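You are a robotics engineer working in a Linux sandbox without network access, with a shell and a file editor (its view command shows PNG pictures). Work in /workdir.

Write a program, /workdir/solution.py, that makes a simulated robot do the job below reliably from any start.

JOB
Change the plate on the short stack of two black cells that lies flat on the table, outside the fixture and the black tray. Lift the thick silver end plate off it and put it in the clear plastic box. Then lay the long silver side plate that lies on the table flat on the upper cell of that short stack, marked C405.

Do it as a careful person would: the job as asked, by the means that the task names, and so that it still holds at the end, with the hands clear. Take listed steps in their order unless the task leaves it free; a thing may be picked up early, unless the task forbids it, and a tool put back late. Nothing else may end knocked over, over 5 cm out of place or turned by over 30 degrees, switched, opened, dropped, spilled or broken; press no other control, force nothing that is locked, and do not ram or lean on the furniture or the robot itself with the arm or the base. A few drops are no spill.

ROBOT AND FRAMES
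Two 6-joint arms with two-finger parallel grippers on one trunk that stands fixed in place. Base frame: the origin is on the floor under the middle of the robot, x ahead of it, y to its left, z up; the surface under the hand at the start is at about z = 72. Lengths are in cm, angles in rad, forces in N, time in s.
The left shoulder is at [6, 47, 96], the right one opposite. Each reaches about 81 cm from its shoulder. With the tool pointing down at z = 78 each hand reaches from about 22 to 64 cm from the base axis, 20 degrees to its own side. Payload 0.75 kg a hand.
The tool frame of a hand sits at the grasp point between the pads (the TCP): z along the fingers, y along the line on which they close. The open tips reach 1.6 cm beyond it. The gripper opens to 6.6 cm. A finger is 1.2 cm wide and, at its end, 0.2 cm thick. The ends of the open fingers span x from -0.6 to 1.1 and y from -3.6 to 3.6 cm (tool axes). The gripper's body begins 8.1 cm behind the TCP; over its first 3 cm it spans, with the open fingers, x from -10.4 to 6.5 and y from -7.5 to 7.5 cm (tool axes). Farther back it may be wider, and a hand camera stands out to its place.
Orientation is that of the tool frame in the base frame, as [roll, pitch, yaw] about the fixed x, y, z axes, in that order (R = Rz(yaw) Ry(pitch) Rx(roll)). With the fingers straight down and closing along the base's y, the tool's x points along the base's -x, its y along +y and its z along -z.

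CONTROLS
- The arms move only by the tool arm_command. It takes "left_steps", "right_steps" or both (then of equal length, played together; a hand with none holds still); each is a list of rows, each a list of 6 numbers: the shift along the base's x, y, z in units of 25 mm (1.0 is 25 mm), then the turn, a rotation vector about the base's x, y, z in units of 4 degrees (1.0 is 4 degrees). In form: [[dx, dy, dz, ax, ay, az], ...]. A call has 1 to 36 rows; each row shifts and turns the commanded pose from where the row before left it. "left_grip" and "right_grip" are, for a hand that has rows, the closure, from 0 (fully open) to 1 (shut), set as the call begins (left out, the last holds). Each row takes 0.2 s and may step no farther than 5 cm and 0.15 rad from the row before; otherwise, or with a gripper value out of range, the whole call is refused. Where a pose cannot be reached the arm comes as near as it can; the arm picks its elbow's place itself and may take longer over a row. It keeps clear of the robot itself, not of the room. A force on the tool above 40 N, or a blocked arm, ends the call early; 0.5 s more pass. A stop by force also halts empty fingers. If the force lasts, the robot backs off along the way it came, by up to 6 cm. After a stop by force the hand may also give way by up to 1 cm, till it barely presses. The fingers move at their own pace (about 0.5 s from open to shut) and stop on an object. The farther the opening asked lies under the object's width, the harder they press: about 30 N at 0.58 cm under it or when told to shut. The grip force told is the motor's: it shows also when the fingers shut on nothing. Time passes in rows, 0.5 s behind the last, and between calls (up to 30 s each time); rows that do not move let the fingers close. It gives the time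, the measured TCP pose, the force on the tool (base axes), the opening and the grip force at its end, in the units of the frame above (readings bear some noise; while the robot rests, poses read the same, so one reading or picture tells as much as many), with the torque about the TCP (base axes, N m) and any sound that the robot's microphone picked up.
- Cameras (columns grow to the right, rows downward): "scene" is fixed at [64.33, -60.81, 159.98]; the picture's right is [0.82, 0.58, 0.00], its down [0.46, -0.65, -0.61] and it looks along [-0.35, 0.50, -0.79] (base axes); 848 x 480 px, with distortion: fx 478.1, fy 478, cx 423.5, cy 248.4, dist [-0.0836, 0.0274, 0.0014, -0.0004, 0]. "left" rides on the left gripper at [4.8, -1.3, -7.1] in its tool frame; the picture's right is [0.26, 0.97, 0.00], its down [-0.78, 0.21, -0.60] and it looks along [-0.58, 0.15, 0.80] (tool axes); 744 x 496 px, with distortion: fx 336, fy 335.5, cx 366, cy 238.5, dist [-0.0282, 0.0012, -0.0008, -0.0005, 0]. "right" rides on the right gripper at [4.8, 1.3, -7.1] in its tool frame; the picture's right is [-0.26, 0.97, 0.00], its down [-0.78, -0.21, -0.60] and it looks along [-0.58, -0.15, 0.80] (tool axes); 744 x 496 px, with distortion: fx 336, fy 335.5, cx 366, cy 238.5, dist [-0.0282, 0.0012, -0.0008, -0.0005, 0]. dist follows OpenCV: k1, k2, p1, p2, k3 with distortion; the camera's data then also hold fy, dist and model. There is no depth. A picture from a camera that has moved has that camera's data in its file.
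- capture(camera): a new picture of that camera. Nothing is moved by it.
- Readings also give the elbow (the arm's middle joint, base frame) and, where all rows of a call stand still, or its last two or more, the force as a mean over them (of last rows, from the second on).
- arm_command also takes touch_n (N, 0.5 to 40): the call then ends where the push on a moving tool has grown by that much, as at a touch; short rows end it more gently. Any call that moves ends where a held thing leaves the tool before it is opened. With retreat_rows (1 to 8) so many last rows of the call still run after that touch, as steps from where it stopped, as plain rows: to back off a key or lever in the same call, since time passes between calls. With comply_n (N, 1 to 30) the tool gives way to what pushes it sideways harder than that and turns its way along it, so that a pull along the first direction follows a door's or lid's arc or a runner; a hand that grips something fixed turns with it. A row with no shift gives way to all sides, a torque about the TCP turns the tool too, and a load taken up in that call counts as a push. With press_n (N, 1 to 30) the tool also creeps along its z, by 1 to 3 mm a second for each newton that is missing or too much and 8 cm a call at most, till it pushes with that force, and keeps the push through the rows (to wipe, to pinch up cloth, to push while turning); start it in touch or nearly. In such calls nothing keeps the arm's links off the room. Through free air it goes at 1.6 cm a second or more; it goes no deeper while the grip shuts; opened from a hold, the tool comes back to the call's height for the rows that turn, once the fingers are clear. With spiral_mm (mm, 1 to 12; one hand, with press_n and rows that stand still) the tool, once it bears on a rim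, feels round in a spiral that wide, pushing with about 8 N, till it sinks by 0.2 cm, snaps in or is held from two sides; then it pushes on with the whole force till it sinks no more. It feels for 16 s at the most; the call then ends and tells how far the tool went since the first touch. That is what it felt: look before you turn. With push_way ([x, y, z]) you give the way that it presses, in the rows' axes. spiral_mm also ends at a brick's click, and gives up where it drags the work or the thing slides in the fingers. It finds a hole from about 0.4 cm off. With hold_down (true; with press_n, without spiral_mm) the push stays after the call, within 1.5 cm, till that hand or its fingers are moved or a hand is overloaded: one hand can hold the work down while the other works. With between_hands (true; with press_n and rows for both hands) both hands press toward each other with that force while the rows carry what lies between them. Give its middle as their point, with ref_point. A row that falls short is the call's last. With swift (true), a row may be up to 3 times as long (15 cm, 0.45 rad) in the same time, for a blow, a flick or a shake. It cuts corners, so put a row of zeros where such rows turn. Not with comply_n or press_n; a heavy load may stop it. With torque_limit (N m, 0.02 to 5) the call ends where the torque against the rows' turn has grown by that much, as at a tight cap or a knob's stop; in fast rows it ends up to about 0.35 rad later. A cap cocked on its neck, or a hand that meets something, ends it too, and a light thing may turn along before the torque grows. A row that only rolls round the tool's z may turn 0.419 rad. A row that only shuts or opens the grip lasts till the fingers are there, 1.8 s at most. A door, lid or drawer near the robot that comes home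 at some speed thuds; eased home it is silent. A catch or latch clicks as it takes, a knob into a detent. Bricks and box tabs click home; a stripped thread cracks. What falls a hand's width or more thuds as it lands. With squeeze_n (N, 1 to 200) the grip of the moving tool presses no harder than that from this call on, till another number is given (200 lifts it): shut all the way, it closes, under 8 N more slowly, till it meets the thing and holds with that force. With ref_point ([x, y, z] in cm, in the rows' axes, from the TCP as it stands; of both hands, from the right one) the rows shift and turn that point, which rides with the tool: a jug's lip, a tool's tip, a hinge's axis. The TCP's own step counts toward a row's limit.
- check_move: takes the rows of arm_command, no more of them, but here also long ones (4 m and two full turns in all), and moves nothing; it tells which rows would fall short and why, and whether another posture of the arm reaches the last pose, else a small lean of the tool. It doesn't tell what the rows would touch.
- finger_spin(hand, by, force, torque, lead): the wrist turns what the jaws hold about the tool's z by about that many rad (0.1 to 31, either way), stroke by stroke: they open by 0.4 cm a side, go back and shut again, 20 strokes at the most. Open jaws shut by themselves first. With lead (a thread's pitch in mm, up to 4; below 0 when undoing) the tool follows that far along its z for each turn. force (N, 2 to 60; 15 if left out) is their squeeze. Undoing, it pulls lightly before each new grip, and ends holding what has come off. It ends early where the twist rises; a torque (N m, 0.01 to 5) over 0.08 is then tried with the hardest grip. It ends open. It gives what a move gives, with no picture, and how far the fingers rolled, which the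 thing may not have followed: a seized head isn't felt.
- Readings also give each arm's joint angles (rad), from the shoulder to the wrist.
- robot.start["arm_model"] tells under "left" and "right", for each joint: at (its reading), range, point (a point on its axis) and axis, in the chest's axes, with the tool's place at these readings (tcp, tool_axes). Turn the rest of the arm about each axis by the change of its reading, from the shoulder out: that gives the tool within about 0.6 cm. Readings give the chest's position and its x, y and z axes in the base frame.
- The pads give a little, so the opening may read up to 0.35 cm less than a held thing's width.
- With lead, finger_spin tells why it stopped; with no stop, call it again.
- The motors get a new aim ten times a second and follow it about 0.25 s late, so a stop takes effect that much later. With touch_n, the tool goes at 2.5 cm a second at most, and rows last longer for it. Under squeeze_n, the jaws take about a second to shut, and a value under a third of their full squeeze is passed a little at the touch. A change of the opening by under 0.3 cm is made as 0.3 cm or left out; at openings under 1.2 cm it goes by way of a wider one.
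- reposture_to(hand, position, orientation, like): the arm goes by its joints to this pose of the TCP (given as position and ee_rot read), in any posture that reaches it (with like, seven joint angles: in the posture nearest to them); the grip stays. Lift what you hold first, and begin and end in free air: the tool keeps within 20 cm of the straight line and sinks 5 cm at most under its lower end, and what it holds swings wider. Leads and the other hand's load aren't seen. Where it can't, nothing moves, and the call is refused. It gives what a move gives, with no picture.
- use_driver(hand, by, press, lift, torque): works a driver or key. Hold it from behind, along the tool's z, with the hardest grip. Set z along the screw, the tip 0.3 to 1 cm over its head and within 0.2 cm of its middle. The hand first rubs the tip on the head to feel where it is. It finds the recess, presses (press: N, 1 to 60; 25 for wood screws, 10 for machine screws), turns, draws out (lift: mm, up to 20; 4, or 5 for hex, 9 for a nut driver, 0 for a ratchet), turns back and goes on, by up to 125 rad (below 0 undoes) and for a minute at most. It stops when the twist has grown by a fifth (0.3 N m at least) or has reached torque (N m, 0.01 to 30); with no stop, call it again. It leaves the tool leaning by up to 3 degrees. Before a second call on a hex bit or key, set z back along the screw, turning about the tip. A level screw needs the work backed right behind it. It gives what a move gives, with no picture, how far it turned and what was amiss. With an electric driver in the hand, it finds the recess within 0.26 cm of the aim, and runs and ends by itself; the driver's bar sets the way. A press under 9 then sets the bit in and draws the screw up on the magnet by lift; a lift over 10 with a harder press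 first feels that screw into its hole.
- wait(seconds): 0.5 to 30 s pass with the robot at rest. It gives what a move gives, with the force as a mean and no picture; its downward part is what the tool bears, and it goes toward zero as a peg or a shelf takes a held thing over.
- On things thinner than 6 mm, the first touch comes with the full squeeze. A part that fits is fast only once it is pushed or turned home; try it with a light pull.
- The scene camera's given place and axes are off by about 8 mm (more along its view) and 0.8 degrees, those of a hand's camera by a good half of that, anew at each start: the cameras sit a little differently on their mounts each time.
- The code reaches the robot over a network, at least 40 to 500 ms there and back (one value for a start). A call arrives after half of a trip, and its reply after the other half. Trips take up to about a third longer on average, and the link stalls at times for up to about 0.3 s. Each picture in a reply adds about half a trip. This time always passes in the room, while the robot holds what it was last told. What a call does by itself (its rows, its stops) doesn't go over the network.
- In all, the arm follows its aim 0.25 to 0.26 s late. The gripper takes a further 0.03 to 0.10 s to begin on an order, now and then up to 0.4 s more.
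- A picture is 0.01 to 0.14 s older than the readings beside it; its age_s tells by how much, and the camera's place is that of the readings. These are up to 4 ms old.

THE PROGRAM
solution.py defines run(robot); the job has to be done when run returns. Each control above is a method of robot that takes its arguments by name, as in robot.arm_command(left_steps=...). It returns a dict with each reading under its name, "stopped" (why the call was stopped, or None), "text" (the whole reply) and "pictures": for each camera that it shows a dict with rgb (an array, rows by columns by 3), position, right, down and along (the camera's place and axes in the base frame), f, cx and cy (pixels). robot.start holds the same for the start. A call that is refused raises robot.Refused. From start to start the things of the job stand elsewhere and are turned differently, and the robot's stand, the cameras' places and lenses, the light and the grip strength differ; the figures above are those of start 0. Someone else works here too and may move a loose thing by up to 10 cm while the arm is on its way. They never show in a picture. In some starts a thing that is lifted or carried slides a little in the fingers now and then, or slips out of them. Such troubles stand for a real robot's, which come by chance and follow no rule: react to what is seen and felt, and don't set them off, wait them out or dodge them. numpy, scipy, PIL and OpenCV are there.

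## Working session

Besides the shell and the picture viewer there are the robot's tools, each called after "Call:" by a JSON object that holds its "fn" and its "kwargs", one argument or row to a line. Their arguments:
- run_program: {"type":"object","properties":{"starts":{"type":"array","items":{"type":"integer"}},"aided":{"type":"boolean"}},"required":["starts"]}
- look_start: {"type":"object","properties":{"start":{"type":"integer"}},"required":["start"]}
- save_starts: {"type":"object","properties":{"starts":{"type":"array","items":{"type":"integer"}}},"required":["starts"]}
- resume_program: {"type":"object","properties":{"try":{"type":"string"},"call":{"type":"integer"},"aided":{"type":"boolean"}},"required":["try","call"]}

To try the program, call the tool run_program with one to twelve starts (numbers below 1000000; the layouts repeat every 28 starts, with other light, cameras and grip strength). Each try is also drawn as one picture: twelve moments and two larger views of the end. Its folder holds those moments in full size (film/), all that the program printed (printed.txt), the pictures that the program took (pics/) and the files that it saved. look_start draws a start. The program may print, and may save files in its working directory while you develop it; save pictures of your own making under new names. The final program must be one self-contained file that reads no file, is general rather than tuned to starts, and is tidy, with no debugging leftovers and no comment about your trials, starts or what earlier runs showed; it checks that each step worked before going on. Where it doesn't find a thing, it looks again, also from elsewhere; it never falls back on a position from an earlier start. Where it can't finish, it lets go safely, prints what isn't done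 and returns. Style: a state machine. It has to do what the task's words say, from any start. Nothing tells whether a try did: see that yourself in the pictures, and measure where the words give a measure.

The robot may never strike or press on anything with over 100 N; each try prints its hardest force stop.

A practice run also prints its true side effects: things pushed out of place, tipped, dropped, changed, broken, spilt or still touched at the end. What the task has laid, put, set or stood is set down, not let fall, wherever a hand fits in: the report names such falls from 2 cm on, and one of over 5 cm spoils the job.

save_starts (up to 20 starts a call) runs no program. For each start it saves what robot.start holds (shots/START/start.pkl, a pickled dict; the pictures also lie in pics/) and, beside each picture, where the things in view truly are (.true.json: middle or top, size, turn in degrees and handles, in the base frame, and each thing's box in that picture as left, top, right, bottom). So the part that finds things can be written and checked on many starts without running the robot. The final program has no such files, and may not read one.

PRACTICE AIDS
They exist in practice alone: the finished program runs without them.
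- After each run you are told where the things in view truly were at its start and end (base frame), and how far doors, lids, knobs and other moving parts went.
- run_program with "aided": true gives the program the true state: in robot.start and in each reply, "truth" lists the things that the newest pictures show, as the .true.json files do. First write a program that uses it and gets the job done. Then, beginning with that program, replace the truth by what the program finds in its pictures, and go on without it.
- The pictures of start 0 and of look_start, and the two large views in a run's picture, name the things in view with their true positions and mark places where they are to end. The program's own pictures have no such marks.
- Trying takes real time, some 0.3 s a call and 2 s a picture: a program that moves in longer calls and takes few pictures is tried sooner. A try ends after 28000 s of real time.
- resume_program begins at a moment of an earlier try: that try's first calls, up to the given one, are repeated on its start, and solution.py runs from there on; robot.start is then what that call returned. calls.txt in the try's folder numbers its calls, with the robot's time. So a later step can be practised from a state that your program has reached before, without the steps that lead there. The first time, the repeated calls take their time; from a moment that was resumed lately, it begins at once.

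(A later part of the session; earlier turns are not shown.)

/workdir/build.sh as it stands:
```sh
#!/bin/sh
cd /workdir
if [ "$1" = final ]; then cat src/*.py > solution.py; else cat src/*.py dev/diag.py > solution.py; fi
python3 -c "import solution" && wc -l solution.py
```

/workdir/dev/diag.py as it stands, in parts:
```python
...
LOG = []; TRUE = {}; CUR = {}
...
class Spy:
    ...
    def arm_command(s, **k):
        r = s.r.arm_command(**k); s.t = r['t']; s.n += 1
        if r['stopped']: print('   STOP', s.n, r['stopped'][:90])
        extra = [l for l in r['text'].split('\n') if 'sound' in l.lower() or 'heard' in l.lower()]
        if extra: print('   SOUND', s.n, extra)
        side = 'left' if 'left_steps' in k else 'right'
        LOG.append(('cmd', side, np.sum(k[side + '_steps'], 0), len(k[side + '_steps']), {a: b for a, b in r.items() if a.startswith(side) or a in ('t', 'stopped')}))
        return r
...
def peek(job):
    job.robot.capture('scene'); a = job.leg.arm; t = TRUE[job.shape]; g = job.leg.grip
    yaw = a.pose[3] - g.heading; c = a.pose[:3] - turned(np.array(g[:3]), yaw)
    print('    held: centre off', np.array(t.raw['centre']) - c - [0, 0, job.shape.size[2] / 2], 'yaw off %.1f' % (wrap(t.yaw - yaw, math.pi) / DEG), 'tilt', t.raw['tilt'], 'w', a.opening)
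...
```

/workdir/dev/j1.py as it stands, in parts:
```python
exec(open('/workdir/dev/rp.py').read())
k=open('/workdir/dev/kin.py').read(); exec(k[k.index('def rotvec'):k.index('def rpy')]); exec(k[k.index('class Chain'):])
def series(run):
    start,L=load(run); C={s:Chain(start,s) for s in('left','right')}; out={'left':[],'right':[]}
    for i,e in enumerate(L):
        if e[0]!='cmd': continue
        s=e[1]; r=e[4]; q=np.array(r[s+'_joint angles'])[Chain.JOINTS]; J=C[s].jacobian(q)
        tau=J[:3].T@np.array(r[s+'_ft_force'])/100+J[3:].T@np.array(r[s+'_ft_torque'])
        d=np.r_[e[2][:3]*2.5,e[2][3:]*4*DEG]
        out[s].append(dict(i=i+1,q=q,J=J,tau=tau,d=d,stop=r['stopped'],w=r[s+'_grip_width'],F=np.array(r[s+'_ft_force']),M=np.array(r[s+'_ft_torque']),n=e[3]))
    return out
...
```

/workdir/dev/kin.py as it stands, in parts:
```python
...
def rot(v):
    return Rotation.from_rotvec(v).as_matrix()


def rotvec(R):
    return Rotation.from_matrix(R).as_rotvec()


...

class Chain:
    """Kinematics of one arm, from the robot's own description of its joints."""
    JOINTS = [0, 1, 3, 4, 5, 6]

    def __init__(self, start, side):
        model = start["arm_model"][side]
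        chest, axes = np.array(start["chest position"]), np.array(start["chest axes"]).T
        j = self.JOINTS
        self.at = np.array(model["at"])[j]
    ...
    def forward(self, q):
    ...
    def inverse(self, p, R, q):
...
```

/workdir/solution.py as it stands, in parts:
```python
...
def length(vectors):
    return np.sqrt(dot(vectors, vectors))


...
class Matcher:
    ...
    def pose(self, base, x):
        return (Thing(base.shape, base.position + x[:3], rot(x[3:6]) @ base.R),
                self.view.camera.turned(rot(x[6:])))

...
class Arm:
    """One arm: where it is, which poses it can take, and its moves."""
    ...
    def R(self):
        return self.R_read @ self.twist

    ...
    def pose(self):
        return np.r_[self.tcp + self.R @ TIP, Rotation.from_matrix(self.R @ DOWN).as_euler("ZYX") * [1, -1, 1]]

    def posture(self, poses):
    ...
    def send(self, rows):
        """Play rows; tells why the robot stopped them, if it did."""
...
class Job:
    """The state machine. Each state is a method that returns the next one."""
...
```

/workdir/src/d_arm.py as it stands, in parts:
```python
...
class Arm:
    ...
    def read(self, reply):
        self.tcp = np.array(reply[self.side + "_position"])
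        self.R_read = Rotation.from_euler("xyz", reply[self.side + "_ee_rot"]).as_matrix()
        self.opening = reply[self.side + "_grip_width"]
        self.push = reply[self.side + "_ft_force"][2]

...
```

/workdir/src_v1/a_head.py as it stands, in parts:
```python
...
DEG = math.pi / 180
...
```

```bash
cd /workdir && cat > dev/j2.py <<'E'
exec(open('/workdir/dev/j1.py').read().split("if __name__")[0])
S=series(sys.argv[1])[sys.argv[2]]
for a,b in zip(S,S[1:]):
    if int(sys.argv[3])<=b['i']<=int(sys.argv[4]):
        dq=(b['q']-a['q'])/DEG; dc=np.linalg.solve((a['J']+b['J'])/2,b['d'])/DEG
        print(b['i'],'cmd',dc.round(1),'dq',dq.round(1),'F',b['F'],'M',b['M'],'tau',b['tau'],'STOP' if b['stop'] else '')
E
python3 dev/j2.py 011_start1 right 1 50
```

```text
4 cmd [ 0.6 -0.9  3.6 -0.9 -3.   0.3] dq [ 0.4 -0.9  3.4 -0.7 -2.4  0. ] F [ 4.4 13.1  8.1] M [-0.41  0.22 -0.01] tau [-0.1  -0.21 -4.78  0.03 -2.29  0.01] 
6 cmd [-29.2  49.4 -57.   -8.   -9.1  27.2] dq [-26.4  41.5 -46.8  -9.9 -13.3  28.8] F [-15.6 -16.2  -9.7] M [ 0.23 -0.13  0.11] tau [-0.54  2.68  6.94  0.36  4.59 -0.04] 
7 cmd [ -0.6  15.7  -5.2   0.4 -10.1   1.8] dq [ -0.3  15.2  -4.4  -0.2 -10.1   2.3] F [-17.9 -17.9  -3.2] M [-0.3   0.34 -0.06] tau [-0.56  2.65  7.2   0.32  5.45 -0.  ] 
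10 cmd [  2.6   3.8  -0.3 -23.4 -12.7  29.4] dq [  2.3   4.2  -0.9 -23.1 -12.2  28.5] F [ -8.3 -11.    1.2] M [-0.26  0.31 -0.24] tau [-2.13 -0.17  2.73  0.05  2.86  0.04] 
11 cmd [-2.7 10.5 -6.1 -0.8 -5.1 -0.2] dq [-2.2 10.7 -6.2 -1.1 -4.8  0.4] F [-20.8 -19.3   2.4] M [-0.35  0.21 -0.24] tau [-1.53  1.19  5.89  0.57  5.09 -0.03] 
13 cmd [ 0. -0. -0.  0. -0. -0.] dq [-0.1  0.1 -0.2 -0.1 -0.2 -0.4] F [-17.4 -17.9   2.3] M [-0.2   0.25 -0.3 ] tau [-2.31  0.88  5.07  0.46  4.56  0.12] 
14 cmd [-0.4  1.   1.1 -0.7 -2.   1.4] dq [-0.4  0.8  1.  -0.8 -1.9  1.2] F [-14.6 -13.3   2.5] M [-0.02 -0.14  0.12] tau [-0.76  0.16  3.57  0.25  3.   -0.11] 
15 cmd [ 0.   1.1  0.8 -0.9 -1.4  1.7] dq [ 0.   0.8  0.8 -1.  -1.5  1.8] F [4.1 5.5 5.9] M [-0.26  0.29 -0.26] tau [ 0.9  -4.23 -3.53 -0.44 -1.16  0.05] 
16 cmd [ 0.   0.5 -0.   0.   0.  -0.1] dq [ 0.   0.3  0.5 -0.1 -0.6  0.4] F [4.4 5.1 5.5] M [-0.38  0.15 -0.21] tau [ 0.62 -4.01 -3.39 -0.65 -1.08 -0.07] 
17 cmd [ 0.   0.7 -0.2 -0.3 -0.   0.2] dq [ 0.   0.2 -0.1  0.1  0.1 -0.4] F [-15.2 -15.7   7.6] M [ 0.02 -0.06 -0.01] tau [-1.87 -2.54  2.45 -0.06  3.21  0.02] 
18 cmd [ 0.   0.5  0.2 -0.4 -0.6  0.6] dq [ 0.   0.2  0.  -0.4 -0.1  0.3] F [-16.7 -14.3  10.9] M [-0.55  0.18 -0.42] tau [-0.95 -4.1   1.79 -0.16  3.57 -0.02] 
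19 cmd [ 0.   0.5  0.2 -0.4 -0.6  0.6] dq [ 0.1  0.2 -0.2 -0.8 -0.5  0.5] F [-12.9  -8.9  15.5] M [-0.6   0.16 -0.43] tau [ 0.29 -7.9  -1.61 -0.64  2.1  -0.05] 
20 cmd [ 0.   0.5  0.2 -0.4 -0.6  0.6] dq [ 0.   0.2 -0.1 -0.8 -0.5  0.5] F [-8.3 -5.6 16.6] M [-0.64  0.18 -0.47] tau [ 0.06 -9.27 -3.4  -1.    1.22 -0.06] 
21 cmd [ 0. -0. -0.  0. -0. -0.] dq [0.  0.  0.  0.1 0.  0. ] F [ -8.6 -10.1  -0.7] M [ 0.28 -0.23  0.25] tau [-1.45  1.64  3.16  0.27  1.9  -0.02] 
22 cmd [ 0.  -8.4  5.4  2.1  2.4 -2.8] dq [ 0.2 -4.9  8.7 -2.2 -2.1  2.7] F [18.8 20.2 -7.3] M [ 0.29 -0.23  0.27] tau [ 2.93  1.18 -4.97 -0.35 -4.7  -0.03] 
23 cmd [ 0. -0. -0.  0. -0. -0.] dq [ 0.  -0.2  0.3  0.5  0.  -0.4] F [16.7 19.1 -6.9] M [ 0.15 -0.13  0.18] tau [ 3.11  1.34 -4.38 -0.22 -4.23 -0.05] 
24 cmd [  6.5 -32.1  13.7   6.1  18.8  -7.1] dq [  5.8 -29.3   9.1   6.6  20.3  -9.2] F [ -0.6  -0.2 -10.3] M [ 0.21 -0.32  0.22] tau [ 0.36  5.17  3.71  0.91  0.38 -0.05] 
25 cmd [  1.1 -34.5  38.7  27.    1.8 -41.7] dq [  0.4 -34.   33.9  29.7   4.2 -41.5] F [ 8.3 12.4  4.5] M [ 0.32 -0.32  0.01] tau [ 0.53 -0.44 -5.07  0.07 -3.55 -0.01] 
26 cmd [ 21.5  -7.2   6.    3.   22.  -14.9] dq [ 20.5  -6.5   4.3   3.7  23.3 -14.8] F [ 4.9 12.3  4.7] M [ 0.43 -0.13 -0.06] tau [-0.34 -0.28 -4.51 -0.2  -3.09  0.06] 
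28 cmd [-29.2  59.5 -72.2  -9.   -2.5  29.5] dq [-25.6  49.6 -59.7 -11.1  -6.6  31.4] F [-17.9 -19.5 -10.8] M [ 0.12 -0.1   0.07] tau [-0.97  3.12  7.25  0.22  5.52 -0.03] 
29 cmd [ -0.4   7.8   8.5  -0.4 -16.3   3.7] dq [ -0.5   7.5   8.   -0.5 -16.1   3.7] F [1.1 2.6 6. ] M [-0.29  0.41 -0.05] tau [ 0.62 -3.03 -2.23  0.06 -0.38 -0.01] 
32 cmd [  2.4   3.7  -0.2 -23.5 -10.2  28.4] dq [  2.3   3.9   0.4 -23.3 -10.1  27.6] F [-11.9 -13.6   0.6] M [-0.16  0.26 -0.18] tau [-1.86  0.16  3.78  0.36  3.55  0.04] 
33 cmd [-2.9 10.9 -6.7 -1.3 -5.7  0.6] dq [-2.5 11.  -6.3 -1.8 -5.6  1.8] F [-20.2 -20.    2.6] M [-0.3   0.29 -0.28] tau [-2.33  1.13  5.91  0.61  5.28  0.02] 
35 cmd [ 0. -0. -0.  0. -0. -0.] dq [ 0.   0.1 -0.2  0.4  0.  -0.8] F [-18.7 -19.2   1.5] M [-0.13 -0.03 -0.06] tau [-2.28  1.37  5.61  0.43  4.71 -0.04] 
36 cmd [-0.3  1.1  0.8 -0.9 -1.8  1.3] dq [-0.3  0.7  0.4 -1.3 -1.9  1.5] F [3.9 4.7 5.5] M [-0.25  0.28 -0.28] tau [ 0.57 -3.78 -3.14 -0.48 -0.96  0.05] 
37 cmd [-0.1  0.3  0.5  0.5  0.1 -0.2] dq [-0.1  0.3  0.9  0.  -0.3  0.2] F [0.6 1.3 4.5] M [-0.26  0.12 -0.18] tau [ 0.25 -2.8  -1.75 -0.41 -0.19 -0.03] 
38 cmd [-0.   1.2 -0.2 -0.3 -0.6  0.8] dq [ 0.   1.4  0.   0.1 -0.4  0.5] F [-17.7 -18.1   3.8] M [0.15 0.   0.04] tau [-2.12  0.36  4.74  0.49  4.09  0.07] 
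39 cmd [ 0.   0.6  0.3 -1.1 -1.4  1.2] dq [ 0.   0.7 -0.2 -0.7 -0.7  1. ] F [-11.6  -8.8   4.6] M [-0.29  0.26 -0.29] tau [-0.13 -0.87  2.26  0.36  2.56  0.04] 
40 cmd [ 0.   0.3  0.7 -0.8 -1.1  0.8] dq [ 0.   0.3  0.1 -0.8 -1.1  0.5] F [3.5 5.5 5.5] M [-0.28  0.27 -0.29] tau [ 1.14 -4.   -3.27 -0.42 -1.03  0.04] 
41 cmd [-0.   0.2  0.5 -0.1 -0.2  0.5] dq [ 0.3  0.   0.6 -1.2 -1.2  1.5] F [-2.2 -0.9  7. ] M [ 0.5  -0.28  0.26] tau [ 0.7  -4.87 -2.65 -0.38 -0.7   0.13] 
42 cmd [ 0. -0. -0.  0. -0. -0.] dq [-0.1  0.   0.   0.3  0.2 -0.5] F [0.8 2.9 7.6] M [ 0.13 -0.04 -0.02] tau [ 1.16 -5.43 -3.65 -0.51 -1.08  0.1 ] 
43 cmd [ -0.  -12.6   3.6   5.5   8.4  -7.7] dq [-0.2 -3.2  2.1  4.7  6.3 -5.3] F [ 4.1  4.7 -0.1] M [-0.29  0.32 -0.25] tau [ 0.5  -0.22 -1.13 -0.02 -0.66  0.02] STOP
44 cmd [ 0.2 -9.1  0.6  0.6  2.5 -2.4] dq [ 0.  -0.3 -2.3  1.8  3.2 -3.9] F [ 4.8  5.4 -0.4] M [-0.02  0.12  0.02] tau [ 0.85 -0.39 -1.54 -0.04 -1.27 -0.03] STOP
45 cmd [ 0.2 -8.7  2.5 -0.8 -0.5  1.2] dq [ 0.   0.   0.6  0.2  0.1 -0.1] F [ 0.8  0.  -1.1] M [0.02 0.03 0.09] tau [-0.22  0.64  0.26  0.01 -0.07 -0.06] STOP
46 cmd [ 0.   2.   1.1 -1.2 -2.6  2.1] dq [ 0.   0.9  1.  -1.3 -2.4  3. ] F [4.8 5.1 4.4] M [ 0.01  0.4  -0.29] tau [ 0.39 -3.33 -3.11 -0.19 -1.15  0.22] 
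47 cmd [-0.   2.2  0.4 -0.6 -1.6  0.1] dq [ 0.   0.6  0.3 -1.1 -1.5  0.4] F [-9.4 -7.1 16.8] M [-0.09  0.35 -0.27] tau [-0.15 -8.85 -2.67 -0.58  1.6   0.15] 
48 cmd [ 0.   2.2  0.8 -1.4 -2.4  2.2] dq [ 0.1  0.5 -0.1 -2.  -1.7  1.3] F [3.1 2.3 0.4] M [ 0.59 -0.06  0.33] tau [ 0.27 -1.2  -1.6   0.   -1.28  0.1 ] STOP
49 cmd [ 0. -0. -0.  0. -0. -0.] dq [-0.1 -0.1 -0.2  0.3  0.5 -0.4] F [-9.  -9.8 -0.3] M [ 0.28 -0.24  0.24] tau [-1.19  1.47  3.18  0.34  1.98 -0.01] 
50 cmd [ 0.  -8.1  4.7  1.6  2.8 -2.5] dq [ 0.1 -5.4  2.8  1.8  3.1 -2.9] F [21.8 21.2 -5.5] M [ 0.3  -0.26  0.27] tau [ 2.43  0.39 -5.9  -0.52 -5.67 -0.03] 
```

```bash
cd /workdir && sed -i "s|        tau=J\[:3\].T@np.array(r\[s+'_ft_force'\])/100+J\[3:\].T@np.array(r\[s+'_ft_torque'\])|        _,_,pts,ax=C[s].forward(q); Jw=np.cross(ax,pts[4]-pts); Jw[3:]=0; tau=Jw@np.array(r[s+'_ft_force'])/100+J[3:].T@np.array(r[s+'_ft_torque'])|" dev/j1.py && python3 dev/j1.py && python3 dev/j2.py 011_start1 right 1 50 | cut -c1-230; python3 dev/j2.py 011_start0 right 15 36
```

```text
011_start0 right 33 k [121.35 183.12 145.01   2.73  33.91   4.87] corr [-0.42 -0.65 -0.59 -0.08 -0.39 -0.25] fric [ 0.28  2.11  1.65  0.11  0.38 -0.01]
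011_start1 right 30 k [ 76.79 223.73 159.16   3.76  36.5    0.22] corr [-0.24 -0.63 -0.49 -0.19 -0.39 -0.02] fric [0.19 2.66 1.71 0.07 0.45 0.03]
011_start2 left 30 k [  7.16 161.49  87.14  -1.05  24.82   2.37] corr [ 0.03 -0.83 -0.52  0.06 -0.33 -0.24] fric [0.29 2.68 1.77 0.1  0.34 0.02]
011_start3 left 30 k [ 83.01 147.1   64.81   9.67  14.06   5.32] corr [-0.21 -0.39 -0.15 -0.41 -0.16 -0.42] fric [ 0.4   2.57  1.36  0.12  0.38 -0.02]
011_start4 right 38 k [147.6  250.83 161.04  11.83  36.11   8.6 ] corr [-0.59 -0.91 -0.59 -0.33 -0.52 -0.47] fric [0.33 2.43 1.85 0.09 0.37 0.02]
011_start5 right 27 k [136.33 190.21  91.31   4.78  20.99   9.45] corr [-0.63 -0.86 -0.29 -0.25 -0.26 -0.69] fric [ 0.19  2.09  1.62  0.12  0.33 -0.  ]
4 cmd [ 0.6 -0.9  3.6 -0.9 -3.   0.3] dq [ 0.4 -0.9  3.4 -0.7 -2.4  0. ] F [ 4.4 13.1  8.1] M [-0.41  0.22 -0.01] tau [-0.1   2.53 -2.04  0.09  0.46  0.01] 
6 cmd [-29.2  49.4 -57.   -8.   -9.1  27.2] dq [-26.4  41.5 -46.8  -9.9 -13.3  28.8] F [-15.6 -16.2  -9.7] M [ 0.23 -0.13  0.11] tau [ 0.19 -2.13  2.13  0.07 -0.27 -0.04] 
7 cmd [ -0.6  15.7  -5.2   0.4 -10.1   1.8] dq [ -0.3  15.2  -4.4  -0.2 -10.1   2.3] F [-17.9 -17.9  -3.2] M [-0.3   0.34 -0.06] tau [ 0.21 -2.29  2.25  0.04  0.45 -0.  ] 
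10 cmd [  2.6   3.8  -0.3 -23.4 -12.7  29.4] dq [  2.3   4.2  -0.9 -23.1 -12.2  28.5] F [ -8.3 -11.    1.2] M [-0.26  0.31 -0.24] tau [-0.82 -2.17  0.74  0.1   0.46  0.04] 
11 cmd [-2.7 10.5 -6.1 -0.8 -5.1 -0.2] dq [-2.2 10.7 -6.2 -1.1 -4.8  0.4] F [-20.8 -19.3   2.4] M [-0.35  0.21 -0.24] tau [ 0.71 -2.92  1.78 -0.03  0.47 -0.03] 
13 cmd [ 0. -0. -0.  0. -0. -0.] dq [-0.1  0.1 -0.2 -0.1 -0.2 -0.4] F [-17.4 -17.9   2.3] M [-0.2   0.25 -0.3 ] tau [-0.21 -2.71  1.47  0.11  0.42  0.12] 
14 cmd [-0.4  1.   1.1 -0.7 -2.   1.4] dq [-0.4  0.8  1.  -0.8 -1.9  1.2] F [-14.6 -13.3   2.5] M [-0.02 -0.14  0.12] tau [ 0.78 -2.6   0.82 -0.14 -0.12 -0.11] 
15 cmd [ 0.   1.1  0.8 -0.9 -1.4  1.7] dq [ 0.   0.8  0.8 -1.  -1.5  1.8] F [4.1 5.5 5.9] M [-0.26  0.29 -0.26] tau [ 0.24 -2.62 -1.91  0.1   0.46  0.05] 
16 cmd [ 0.   0.5 -0.   0.   0.  -0.1] dq [ 0.   0.3  0.5 -0.1 -0.6  0.4] F [4.4 5.1 5.5] M [-0.38  0.15 -0.21] tau [ 0.02 -2.44 -1.82 -0.08  0.45 -0.07] 
17 cmd [ 0.   0.7 -0.2 -0.3 -0.   0.2] dq [ 0.   0.2 -0.1  0.1  0.1 -0.4] F [-15.2 -15.7   7.6] M [ 0.02 -0.06 -0.01] tau [-0.04 -5.14 -0.15 -0.02 -0.03  0.02] 
18 cmd [ 0.   0.5  0.2 -0.4 -0.6  0.6] dq [ 0.   0.2  0.  -0.4 -0.1  0.3] F [-16.7 -14.3  10.9] M [-0.55  0.18 -0.42] tau [ 0.7  -6.38 -0.49 -0.11  0.7  -0.02] 
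19 cmd [ 0.   0.5  0.2 -0.4 -0.6  0.6] dq [ 0.1  0.2 -0.2 -0.8 -0.5  0.5] F [-12.9  -8.9  15.5] M [-0.6   0.16 -0.43] tau [ 1.29 -8.68 -2.39 -0.15  0.74 -0.05] 
20 cmd [ 0.   0.5  0.2 -0.4 -0.6  0.6] dq [ 0.   0.2 -0.1 -0.8 -0.5  0.5] F [-8.3 -5.6 16.6] M [-0.64  0.18 -0.47] tau [ 0.69 -9.06 -3.19 -0.15  0.8  -0.06] 
21 cmd [ 0. -0. -0.  0. -0. -0.] dq [0.  0.  0.  0.1 0.  0. ] F [ -8.6 -10.1  -0.7] M [ 0.28 -0.23  0.25] tau [-0.23 -0.41  1.11 -0.05 -0.44 -0.02] 
22 cmd [ 0.  -8.4  5.4  2.1  2.4 -2.8] dq [ 0.2 -4.9  8.7 -2.2 -2.1  2.7] F [18.8 20.2 -7.3] M [ 0.29 -0.23  0.27] tau [ 0.52  4.63 -1.52 -0.07 -0.45 -0.03] 
23 cmd [ 0. -0. -0.  0. -0. -0.] dq [ 0.  -0.2  0.3  0.5  0.  -0.4] F [16.7 19.1 -6.9] M [ 0.15 -0.13  0.18] tau [ 0.83  4.51 -1.21 -0.06 -0.26 -0.05] 
24 cmd [  6.5 -32.1  13.7   6.1  18.8  -7.1] dq [  5.8 -29.3   9.1   6.6  20.3  -9.2] F [ -0.6  -0.2 -10.3] M [ 0.21 -0.32  0.22] tau [ 0.38  4.19  2.73 -0.13 -0.42 -0.05] 
25 cmd [  1.1 -34.5  38.7  27.    1.8 -41.7] dq [  0.4 -34.   33.9  29.7   4.2 -41.5] F [ 8.3 12.4  4.5] M [ 0.32 -0.32  0.01] tau [ 0.3   2.65 -1.98 -0.06 -0.45 -0.01] 
26 cmd [ 21.5  -7.2   6.    3.   22.  -14.9] dq [ 20.5  -6.5   4.3   3.7  23.3 -14.8] F [ 4.9 12.3  4.7] M [ 0.43 -0.13 -0.06] tau [-0.32  2.36 -1.87  0.   -0.45  0.06] 
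28 cmd [-29.2  59.5 -72.2  -9.   -2.5  29.5] dq [-25.6  49.6 -59.7 -11.1  -6.6  31.4] F [-17.9 -19.5 -10.8] M [ 0.12 -0.1   0.07] tau [ 0.01 -2.46  1.66  0.02 -0.17 -0.03] 
29 cmd [ -0.4   7.8   8.5  -0.4 -16.3   3.7] dq [ -0.5   7.5   8.   -0.5 -16.1   3.7] F [1.1 2.6 6. ] M [-0.29  0.41 -0.05] tau [ 0.46 -2.17 -1.38  0.1   0.49 -0.01] 
32 cmd [  2.4   3.7  -0.2 -23.5 -10.2  28.4] dq [  2.3   3.9   0.4 -23.3 -10.1  27.6] F [-11.9 -13.6   0.6] M [-0.16  0.26 -0.18] tau [-0.15 -2.58  1.04  0.12  0.33  0.04] 
33 cmd [-2.9 10.9 -6.7 -1.3 -5.7  0.6] dq [-2.5 11.  -6.3 -1.8 -5.6  1.8] F [-20.2 -20.    2.6] M [-0.3   0.29 -0.28] tau [ 0.22 -2.98  1.8   0.07  0.5   0.02] 
35 cmd [ 0. -0. -0.  0. -0. -0.] dq [ 0.   0.1 -0.2  0.4  0.  -0.8] F [-18.7 -19.2   1.5] M [-0.13 -0.03 -0.06] tau [ 0.14 -2.6   1.64 -0.09  0.11 -0.04] 
36 cmd [-0.3  1.1  0.8 -0.9 -1.8  1.3] dq [-0.3  0.7  0.4 -1.3 -1.9  1.5] F [3.9 4.7 5.5] M [-0.25  0.28 -0.28] tau [-0.03 -2.35 -1.71  0.1   0.46  0.05] 
37 cmd [-0.1  0.3  0.5  0.5  0.1 -0.2] dq [-0.1  0.3  0.9  0.  -0.3  0.2] F [0.6 1.3 4.5] M [-0.26  0.12 -0.18] tau [ 0.08 -2.18 -1.14 -0.04  0.34 -0.03] 
38 cmd [-0.   1.2 -0.2 -0.3 -0.6  0.8] dq [ 0.   1.4  0.   0.1 -0.4  0.5] F [-17.7 -18.1   3.8] M [0.15 0.   0.04] tau [ 0.16 -3.22  1.16  0.09 -0.13  0.06] 
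39 cmd [ 0.   0.6  0.3 -1.1 -1.4  1.2] dq [ 0.   0.7 -0.2 -0.7 -0.7  1. ] F [-11.6  -8.8   4.6] M [-0.29  0.26 -0.29] tau [ 0.98 -2.67  0.46  0.08  0.48  0.04] 
40 cmd [ 0.   0.3  0.7 -0.8 -1.1  0.8] dq [ 0.   0.3  0.1 -0.8 -1.1  0.5] F [3.5 5.5 5.5] M [-0.28  0.27 -0.29] tau [ 0.44 -2.52 -1.8   0.09  0.47  0.04] 
41 cmd [-0.   0.2  0.5 -0.1 -0.2  0.5] dq [ 0.3  0.   0.6 -1.2 -1.2  1.5] F [-2.2 -0.9  7. ] M [ 0.5  -0.28  0.26] tau [ 0.81 -4.54 -2.31  0.05 -0.61  0.13] 
42 cmd [ 0. -0. -0.  0. -0. -0.] dq [-0.1  0.   0.   0.3  0.2 -0.5] F [0.8 2.9 7.6] M [ 0.13 -0.04 -0.02] tau [ 0.78 -4.32 -2.54  0.06 -0.09  0.1 ] 
43 cmd [ -0.  -12.6   3.6   5.5   8.4  -7.7] dq [-0.2 -3.2  2.1  4.7  6.3 -5.3] F [ 4.1  4.7 -0.1] M [-0.29  0.32 -0.25] tau [-0.08  0.78 -0.13  0.11  0.48  0.02] STOP
44 cmd [ 0.2 -9.1  0.6  0.6  2.5 -2.4] dq [ 0.  -0.3 -2.3  1.8  3.2 -3.9] F [ 4.8  5.4 -0.4] M [-0.02  0.12  0.02] tau [ 0.18  0.76 -0.38  0.06  0.06 -0.03] STOP
45 cmd [ 0.2 -8.7  2.5 -0.8 -0.5  1.2] dq [ 0.   0.   0.6  0.2  0.1 -0.1] F [ 0.8  0.  -1.1] M [0.02 0.03 0.09] tau [-0.23  0.65  0.28  0.01 -0.05 -0.06] STOP
46 cmd [ 0.   2.   1.1 -1.2 -2.6  2.1] dq [ 0.   0.9  1.  -1.3 -2.4  3. ] F [4.8 5.1 4.4] M [ 0.01  0.4  -0.29] tau [-0.25 -1.87 -1.65  0.37  0.33  0.22] 
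47 cmd [-0.   2.2  0.4 -0.6 -1.6  0.1] dq [ 0.   0.6  0.3 -1.1 -1.5  0.4] F [-9.4 -7.1 16.8] M [-0.09  0.35 -0.27] tau [ 0.76 -9.48 -3.29  0.27  0.36  0.15] 
48 cmd [ 0.   2.2  0.8 -1.4 -2.4  2.2] dq [ 0.1  0.5 -0.1 -2.  -1.7  1.3] F [3.1 2.3 0.4] M [ 0.59 -0.06  0.33] tau [-0.03 -0.57 -0.97  0.23 -0.63  0.1 ] STOP
49 cmd [ 0. -0. -0.  0. -0. -0.] dq [-0.1 -0.1 -0.2  0.3  0.5 -0.4] F [-9.  -9.8 -0.3] M [ 0.28 -0.24  0.24] tau [ 0.07 -0.66  1.05 -0.06 -0.43 -0.01] 
50 cmd [ 0.  -8.1  4.7  1.6  2.8 -2.5] dq [ 0.1 -5.4  2.8  1.8  3.1 -2.9] F [21.8 21.2 -5.5] M [ 0.3  -0.26  0.27] tau [-0.3   4.83 -1.45 -0.06 -0.48 -0.03] 
15 cmd [-0.   1.1  1.   0.3 -1.9 -0.8] dq [ 0.   1.3  0.5  0.1 -2.1 -1. ] F [3.7 2.3 5.1] M [-0.27  0.26  0.13] tau [ 0.06 -2.22 -1.41 -0.11  0.38 -0.03] 
16 cmd [-0.1  0.1  0.8  0.2 -0.5 -0.1] dq [ 0.   0.1  1.   0.5 -0.7 -0.4] F [2.6 1.9 5.6] M [-0.31  0.24  0.14] tau [ 0.22 -2.59 -1.49 -0.16  0.38 -0.05] 
17 cmd [-0.1  0.5  0.2 -0.1 -0.5  0.1] dq [ 0.   0.5  0.2 -0.1 -0.6  0.3] F [4.6 3.2 5.2] M [-0.17  0.31  0.11] tau [ 0.18 -2.27 -1.57  0.    0.37  0.02] 
18 cmd [-0.1  0.4  0.4  0.4 -0.8 -0.8] dq [ 0.   0.1  0.3  0.2 -0.5 -0.2] F [7.1 3.4 9.7] M [-0.36  0.49  0.18] tau [-0.43 -4.45 -2.8  -0.07  0.63  0.01] 
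19 cmd [ 0. -0. -0.  0.  0. -0.] dq [-0.1  0.   0.1  0.3 -0.3 -0.3] F [9.  4.6 9.4] M [-0.47  0.54  0.25] tau [-0.38 -4.06 -2.79 -0.16  0.74 -0.03] 
20 cmd [  9.9 -30.   18.8  -5.    8.   14.2] dq [  9.7 -24.7  16.4  -5.7   9.3  14.2] F [  4.8   5.3 -12.4] M [ 0.42 -0.16 -0.12] tau [ 0.17  7.15  3.05  0.21 -0.41  0.06] 
21 cmd [ 0.1  1.8 -0.9  0.9 -4.9 -1.1] dq [ 0.2 -0.1 -1.4  0.6 -3.7 -0.8] F [-12.6 -11.9  -8.4] M [-0.32  0.19  0.13] tau [ 0.12  0.88  3.32 -0.11  0.38 -0.06] 
22 cmd [ -19.6  -17.7   32.3   -9.    24.9 -126.9] dq [ -20.8   -7.8   16.6   -4.2   39.4 -116. ] F [15.7  8.3 -7. ] M [ 0.23 -0.31 -0.15] tau [ 0.6   6.13  0.4   0.13 -0.39  0.01] 
23 cmd [ 0.6 -3.8  5.3 -2.2 -6.  -0.2] dq [ 0.2 -3.8  5.2 -2.1 -5.4 -0.6] F [17.7  5.6 -3.7] M [0.02 0.42 0.03] tau [-0.69  5.52 -0.    0.17  0.39 -0.03] 
24 cmd [  0.4  16.7  12.9   0.4 -29.7  -4.4] dq [  0.4  13.4  13.9  -0.1 -29.8  -4.8] F [2.5 1.2 0.7] M [-0.21  0.37  0.09] tau [ 0.14  0.2  -0.29 -0.1   0.42 -0.  ] 
26 cmd [-0.   5.  -2.5  0.6 -0.2  0. ] dq [ 0.   5.4 -1.8  0.8 -0.7 -0.1] F [-12.5  -5.4  -0.3] M [ 0.01 -0.21  0.04] tau [ 0.01  0.03  2.81 -0.08 -0.2  -0.04] 
27 cmd [ 0.   1.6 -0.7 -0.1 -1.3 -0.2] dq [ 0.   1.4 -0.4  0.  -1.2  0. ] F [-10.3  -6.    1.8] M [-0.03  0.46 -0.01] tau [-0.65 -0.15  2.67  0.11  0.45  0.02] 
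28 cmd [ 0.   0.8 -0.2 -0.1 -0.9 -0.3] dq [ 0.1  1.  -0.4 -0.2 -0.9 -0.1] F [-10.8  -6.    1.1] M [-0.02  0.45 -0.1 ] tau [-0.65  0.22  2.92  0.18  0.42  0.1 ] 
29 cmd [-0.1  0.8  0.   0.2 -0.8 -0.4] dq [ 0.   0.7  0.   0.  -0.9 -0.5] F [-8.6 -3.5  2. ] M [-0.13  0.31  0.14] tau [ 0.21 -0.27  2.02 -0.1   0.35 -0.07] 
30 cmd [-0.1  0.9 -0.2  0.2 -0.4 -0. ] dq [-0.1  0.3 -0.3  0.3 -0.3 -0.2] F [-13.3  -5.2   7.9] M [-0.06 -0.62  0.08] tau [ 0.27 -3.57  1.08 -0.26 -0.57 -0.05] 
31 cmd [ 0. -0. -0. -0.  0. -0.] dq [-0.1  0.1  0.   0.1  0.1 -0.1] F [-3.6 -1.2  0.5] M [ 0.01 -0.24  0.02] tau [ 0.15 -0.33  0.53 -0.07 -0.23 -0.02] 
32 cmd [-0.  -7.5  0.6 -0.5  6.8  1.4] dq [ 0.  -5.1  0.2 -0.3  6.2  1.1] F [ 6.9  2.  -9.2] M [ 0.16 -0.34 -0.11] tau [-0.48  3.68  0.15  0.09 -0.38  0.03] 
33 cmd [ 0. -0. -0. -0.  0. -0.] dq [ 0.   0.  -0.1  0.   0.1 -0.1] F [-2.1 -0.4  1.1] M [-0.02 -0.12  0.02] tau [ 0.22 -0.6   0.09 -0.06 -0.11 -0.01] 
34 cmd [ -0.  -20.6 -24.9   0.5  45.    7.8] dq [ -0.2 -18.5 -25.9   0.3  44.1   8.5] F [ 0.1 -0.7 -8.4] M [ 0.03 -0.4  -0.01] tau [-0.31  3.25  2.14 -0.13 -0.38 -0.  ] 
35 cmd [ 44.1 -39.4  43.7   4.  -24.9 154.7] dq [ 51.7 -33.8  34.3 -11.7 -21.5 153. ] F [ 3.6 10.5  4.5] M [ 0.27 -0.21  0.04] tau [-0.13  1.89 -1.64 -0.13 -0.32 -0.03] 
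```

```bash
cd /workdir && sed -i "s|LOG.append(('cmd', side, np.sum(k\[side + '_steps'\], 0), len(k\[side + '_steps'\]), {a: b for a, b in r.items() if a.startswith(side) or a in ('t', 'stopped')}))|LOG.append(('cmd', side, np.sum(k[side + '_steps'], 0), len(k[side + '_steps']), {a: b for a, b in r.items() if a.startswith(side) or a in ('t', 'stopped')}, np.array(k[side + '_steps'])))|" dev/diag.py && python3 - <<'E'
k=open('/workdir/dev/kin.py').read()
open('/workdir/dev/ex6.py','w').write(k[k.index('def rotvec'):k.index('def rpy')]+k[k.index('class Chain'):]+'''
def aim_of(job, arm):
    st = job.robot.start; s = arm.side
    p = np.array(st[s + '_position']); R = Rotation.from_euler('xyz', st[s + '_ee_rot']).as_matrix(); last = None
    for e in LOG:
        if e[0] == 'cmd' and e[1] == s:
            last = e[4]
            if last['stopped']: p = np.array(last[s + '_position']); R = Rotation.from_euler('xyz', last[s + '_ee_rot']).as_matrix(); continue
            for row in e[5]: p = p + row[:3] * 2.5; R = rot(row[3:] * 4 * DEG) @ R
    return p, R, last
def show(job, arm, tag):
    C = Chain(job.robot.start, arm.side); p, R, r = aim_of(job, arm); s = arm.side
    q = C.inverse(arm.tcp, arm.R_read, np.array(r[s + '_joint angles'])[Chain.JOINTS]); qc = C.inverse(p, R, q)
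    _, _, pts, ax = C.forward(q); Jw = np.cross(ax, pts[4] - pts); Jw[3:] = 0
    tau = Jw @ np.array(r[s + '_ft_force']) / 100 + ax @ np.array(r[s + '_ft_torque'])
    print(tag, 'q', (q[1:3] / DEG).round(1), 'lag', ((qc - q) / DEG).round(1), 'tau', tau.round(1), 'F%.0f' % length(np.array(r[s + '_ft_force'])), 'R%.1f' % arm.posture(arm.pose).reach, arm.pose[:3].round(1), (r['stopped'] or '')[:18])
    return C, qc, p, R
def jog(job, arm, dq, n=2, tag=''):
    import io, contextlib
    with contextlib.redirect_stdout(io.StringIO()): C, qc, p, R = show(job, arm, '')
    rows = []
    for i in range(1, n + 1):
        p1, R1, _, _ = C.forward(qc + np.array(dq) * DEG * i / n); rows.append(np.r_[(p1 - p) / 2.5, rotvec(R1 @ R.T) / (4 * DEG)]); p, R = p1, R1
    arm.send(np.array(rows)); show(job, arm, tag + str(dq))
_grip = Arm.grip
def grip(self, o):
    job = CUR['job']
    if o == 4.2:
        show(job, self, 'start')
        for dq, m in (([0, -1, 0, 0, 0, 0], 9), ([0, 0, -1, 0, 0, 0], 5), ([0, 0, 1, 0, 0, 0], 7), ([0, 1, 0, 0, 0, 0], 7), ([0, 0, 0, 0, -1.5, 0], 4), ([0, 0, 0, 0, 1.5, 0], 4)):
            for _ in range(m): jog(job, self, dq)
        jog(job, self, [0, -6, 0, 0, 0, 0], 8); jog(job, self, [0] * 6, 10); _grip(self, 2); show(job, self, 'grip2'); _grip(self, 4.2); show(job, self, 'grip4')
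    _grip(self, o)
Arm.grip = grip
def lift(job):
    a = job.leg.arm; show(job, a, 'held')
    jog(job, a, [0, -3, -3, 0, 0, 0], 6)
    for _ in range(4): jog(job, a, [0, -2, -1, 0, 0, 0], 5)
    jog(job, a, [0, -6, 0, 0, 0, 0], 10); peek(job)
    for _ in range(3): jog(job, a, [0, 1.5, 0, 0, 0, 0], 3)
    for _ in range(4): jog(job, a, [0, 0, 3, 0, 0, 0], 5)
    peek(job)
Job.lift = lift
''')
E
./build.sh; cat dev/ex6.py >> solution.py; python3 -c "import solution"
```

```text
1170 solution.py
```

Call:
{"fn": "run_program", "kwargs": {
  "starts": [4],
  "aided": true
}}

```text
start 4: the program ran to its end; ended at 115 s after 75 calls; force stops 3, the hardest at 40 N; side effects: end plate is still touched; picture: runs/012_start4/film.png
truly, at the start (base frame, cm): end plate middle [54.8, -3.0, 82.0], turned -90.0 degrees; reject box middle [38.0, -25.0, 80.1], turned 0.0 degrees; side plate middle [54.1, 15.3, 72.8], turned 3.0 degrees; battery cell middle [53.0, -2.8, 78.7], turned 0.0 degrees; battery cell middle [53.0, -2.8, 74.2], turned 0.0 degrees
truly, at the end (base frame, cm): end plate middle [54.2, -3.6, 82.0], turned -105.0 degrees; reject box middle [38.0, -25.0, 80.1], turned 0.0 degrees; side plate middle [54.1, 15.3, 72.8], turned 3.0 degrees; battery cell middle [53.0, -2.8, 78.7], turned 0.0 degrees; battery cell middle [53.0, -2.8, 74.2], turned 0.0 degrees; tall yellow clamp middle [81.1, -21.1, 91.9], slid to 0.0 (shut 0.0, open 2.0); short yellow clamp middle [81.0, -24.2, 85.5], slid to 0.0 (shut 0.0, open 2.0); near black pusher middle [90.3, -11.6, 92.9], slid to 0.0 (shut 0.0, open 2.0); battery cell middle [91.0, -24.6, 85.2], turned -89.0 degrees; battery cell middle [90.9, -23.9, 89.7], turned -91.0 degrees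; battery cell middle [91.0, -24.8, 94.2], turned -89.0 degrees; battery cell middle [90.9, -24.0, 98.7], turned -89.0 degrees
truly, parts that move: tall yellow clamp slides from 0 (shut) to 20 (open) mm: 0 at the start, 0 to 0 on the way, 0 at the end; short yellow clamp slides from 0 (shut) to 20 (open) mm: 0 at the start, 0 to 0 on the way, 0 at the end; near black pusher slides from 0 (shut) to 20 (open) mm: 0 at the start, 0 to 0 on the way, 0 at the end
0.3 -0. ] F7 R57.7 [54.8 -2.4 91.1] 
    lowered: off [0.41 0.3  0.55] [ 0.4  1.2 -0.6]
    tip in part [-0.7   0.41  1.05]
    shut 0.61
held q [55.9 47.7] lag [ 0.5  0.4 -0.3 -1.8 -0.8  0.5] tau [-0.3 -3.4 -1.   0.4 -0.3  0.3] F10 R57.5 [55.2 -2.2 82. ] 
[0, -3, -3, 0, 0, 0] q [55.8 46. ] lag [ 0.4 -2.4 -1.6 -1.2 -0.9  1.2] tau [ 0.2  5.1  3.9 -0.   0.1 -0. ] F17 R57.8 [55.8 -1.8 83.2] 
   STOP 62 stopped in row 5 (right hand): the force on the tool passed its limit at 40 N (the reading
[0, -2, -1, 0, 0, 0] q [55.8 43.6] lag [0. 0. 0. 0. 0. 0.] tau [-0.1  1.3 -0.2  0.2  0.3  0.1] F12 R58.2 [56.5 -1.3 84.8] stopped in row 5 (
[0, -2, -1, 0, 0, 0] q [55.6 41.8] lag [-0.  -1.8  0.8  0.6 -0.9 -0.6] tau [-0.   3.7  1.7  0.1  0.3  0.1] F7 R58.4 [56.9 -1.1 86.1] 
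[0, -2, -1, 0, 0, 0] q [55.4 40.3] lag [-0.  -3.6  1.3  0.3 -1.1 -0.2] tau [-0.1  6.7  3.8  0.1 -0.4  0. ] F15 R58.6 [57.2 -0.7 87.3] 
[0, -2, -1, 0, 0, 0] q [55.2 38.6] lag [-0.1 -5.4  2.1  0.5 -1.5 -0.5] tau [-0.1 10.4  4.5  0.  -0.4  0. ] F19 R58.9 [57.6 -0.3 88.8] 
   STOP 66 stopped in row 2 (right hand): the force on the tool passed its limit at 40 N (the reading
[0, -6, 0, 0, 0, 0] q [55.3 38.9] lag [0. 0. 0. 0. 0. 0.] tau [ 0.1  1.4 -0.2  0.1 -0.   0.1] F12 R58.8 [57.7 -0.3 88.5] stopped in row 2 (
    held: centre off [-0.24 -0.57 -0.69] yaw off 1.6 tilt 10 w 0.58
[0, 1.5, 0, 0, 0, 0] q [56.5 38.9] lag [ 0.   0.3  0.   0.2 -0.8  0.1] tau [-0.3 -0.7  2.3  0.1 -0.4  0.1] F39 R58.8 [57.4 -0.6 86.9] 
[0, 1.5, 0, 0, 0, 0] q [57.7 39.4] lag [ 0.   0.6 -0.5  0.  -1.   0.4] tau [-0.   0.   0.7 -0.1 -0.   0. ] F9 R58.8 [57.1 -0.9 85.1] 
[0, 1.5, 0, 0, 0, 0] q [58.7 40. ] lag [ 0.1  1.1 -1.1 -0.  -0.6  0.5] tau [ 0.1 -0.4  0.4  0.  -0.  -0. ] F8 R58.7 [56.8 -1.1 83.5] 
[0, 0, 3, 0, 0, 0] q [59.1 41.6] lag [ 0.1  0.7  0.3 -0.4 -0.5 -0.5] tau [-0.6 -1.1 -2.8  0.1  0.8  0.2] F34 R58.5 [56.2 -1.5 82. ] 
[0, 0, 3, 0, 0, 0] q [57.4 44.9] lag [ 0.1  2.4 -0.  -0.7  0.5 -0.5] tau [-0.2 -3.8 -4.4  0.5 -0.1  0.3] F29 R58.0 [55.7 -1.9 82. ] 
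[0, 0, 3, 0, 0, 0] q [56.1 47.3] lag [ 0.2  3.7  0.6 -0.9  0.4 -0.5] tau [-0.2 -8.2 -7.   0.4  0.3  0.2] F36 R57.6 [55.1 -2.3 81.9] 
   STOP 74 stopped in row 5 (right hand): the force on the tool passed its limit at 40 N (the reading
[0, 0, 3, 0, 0, 0] q [54.6 50. ] lag [0. 0. 0. 0. 0. 0.] tau [-0.1 -0.8  1.9  0.1  0.   0.1] F22 R57.2 [54.5 -2.7 81.9] stopped in row 5 (
    held: centre off [-0.2  -0.49 -0.42] yaw off 6.1 tilt 0 w 0.59
calls 75 pics 6 t 114.2 cpu 3 setbacks 0
```

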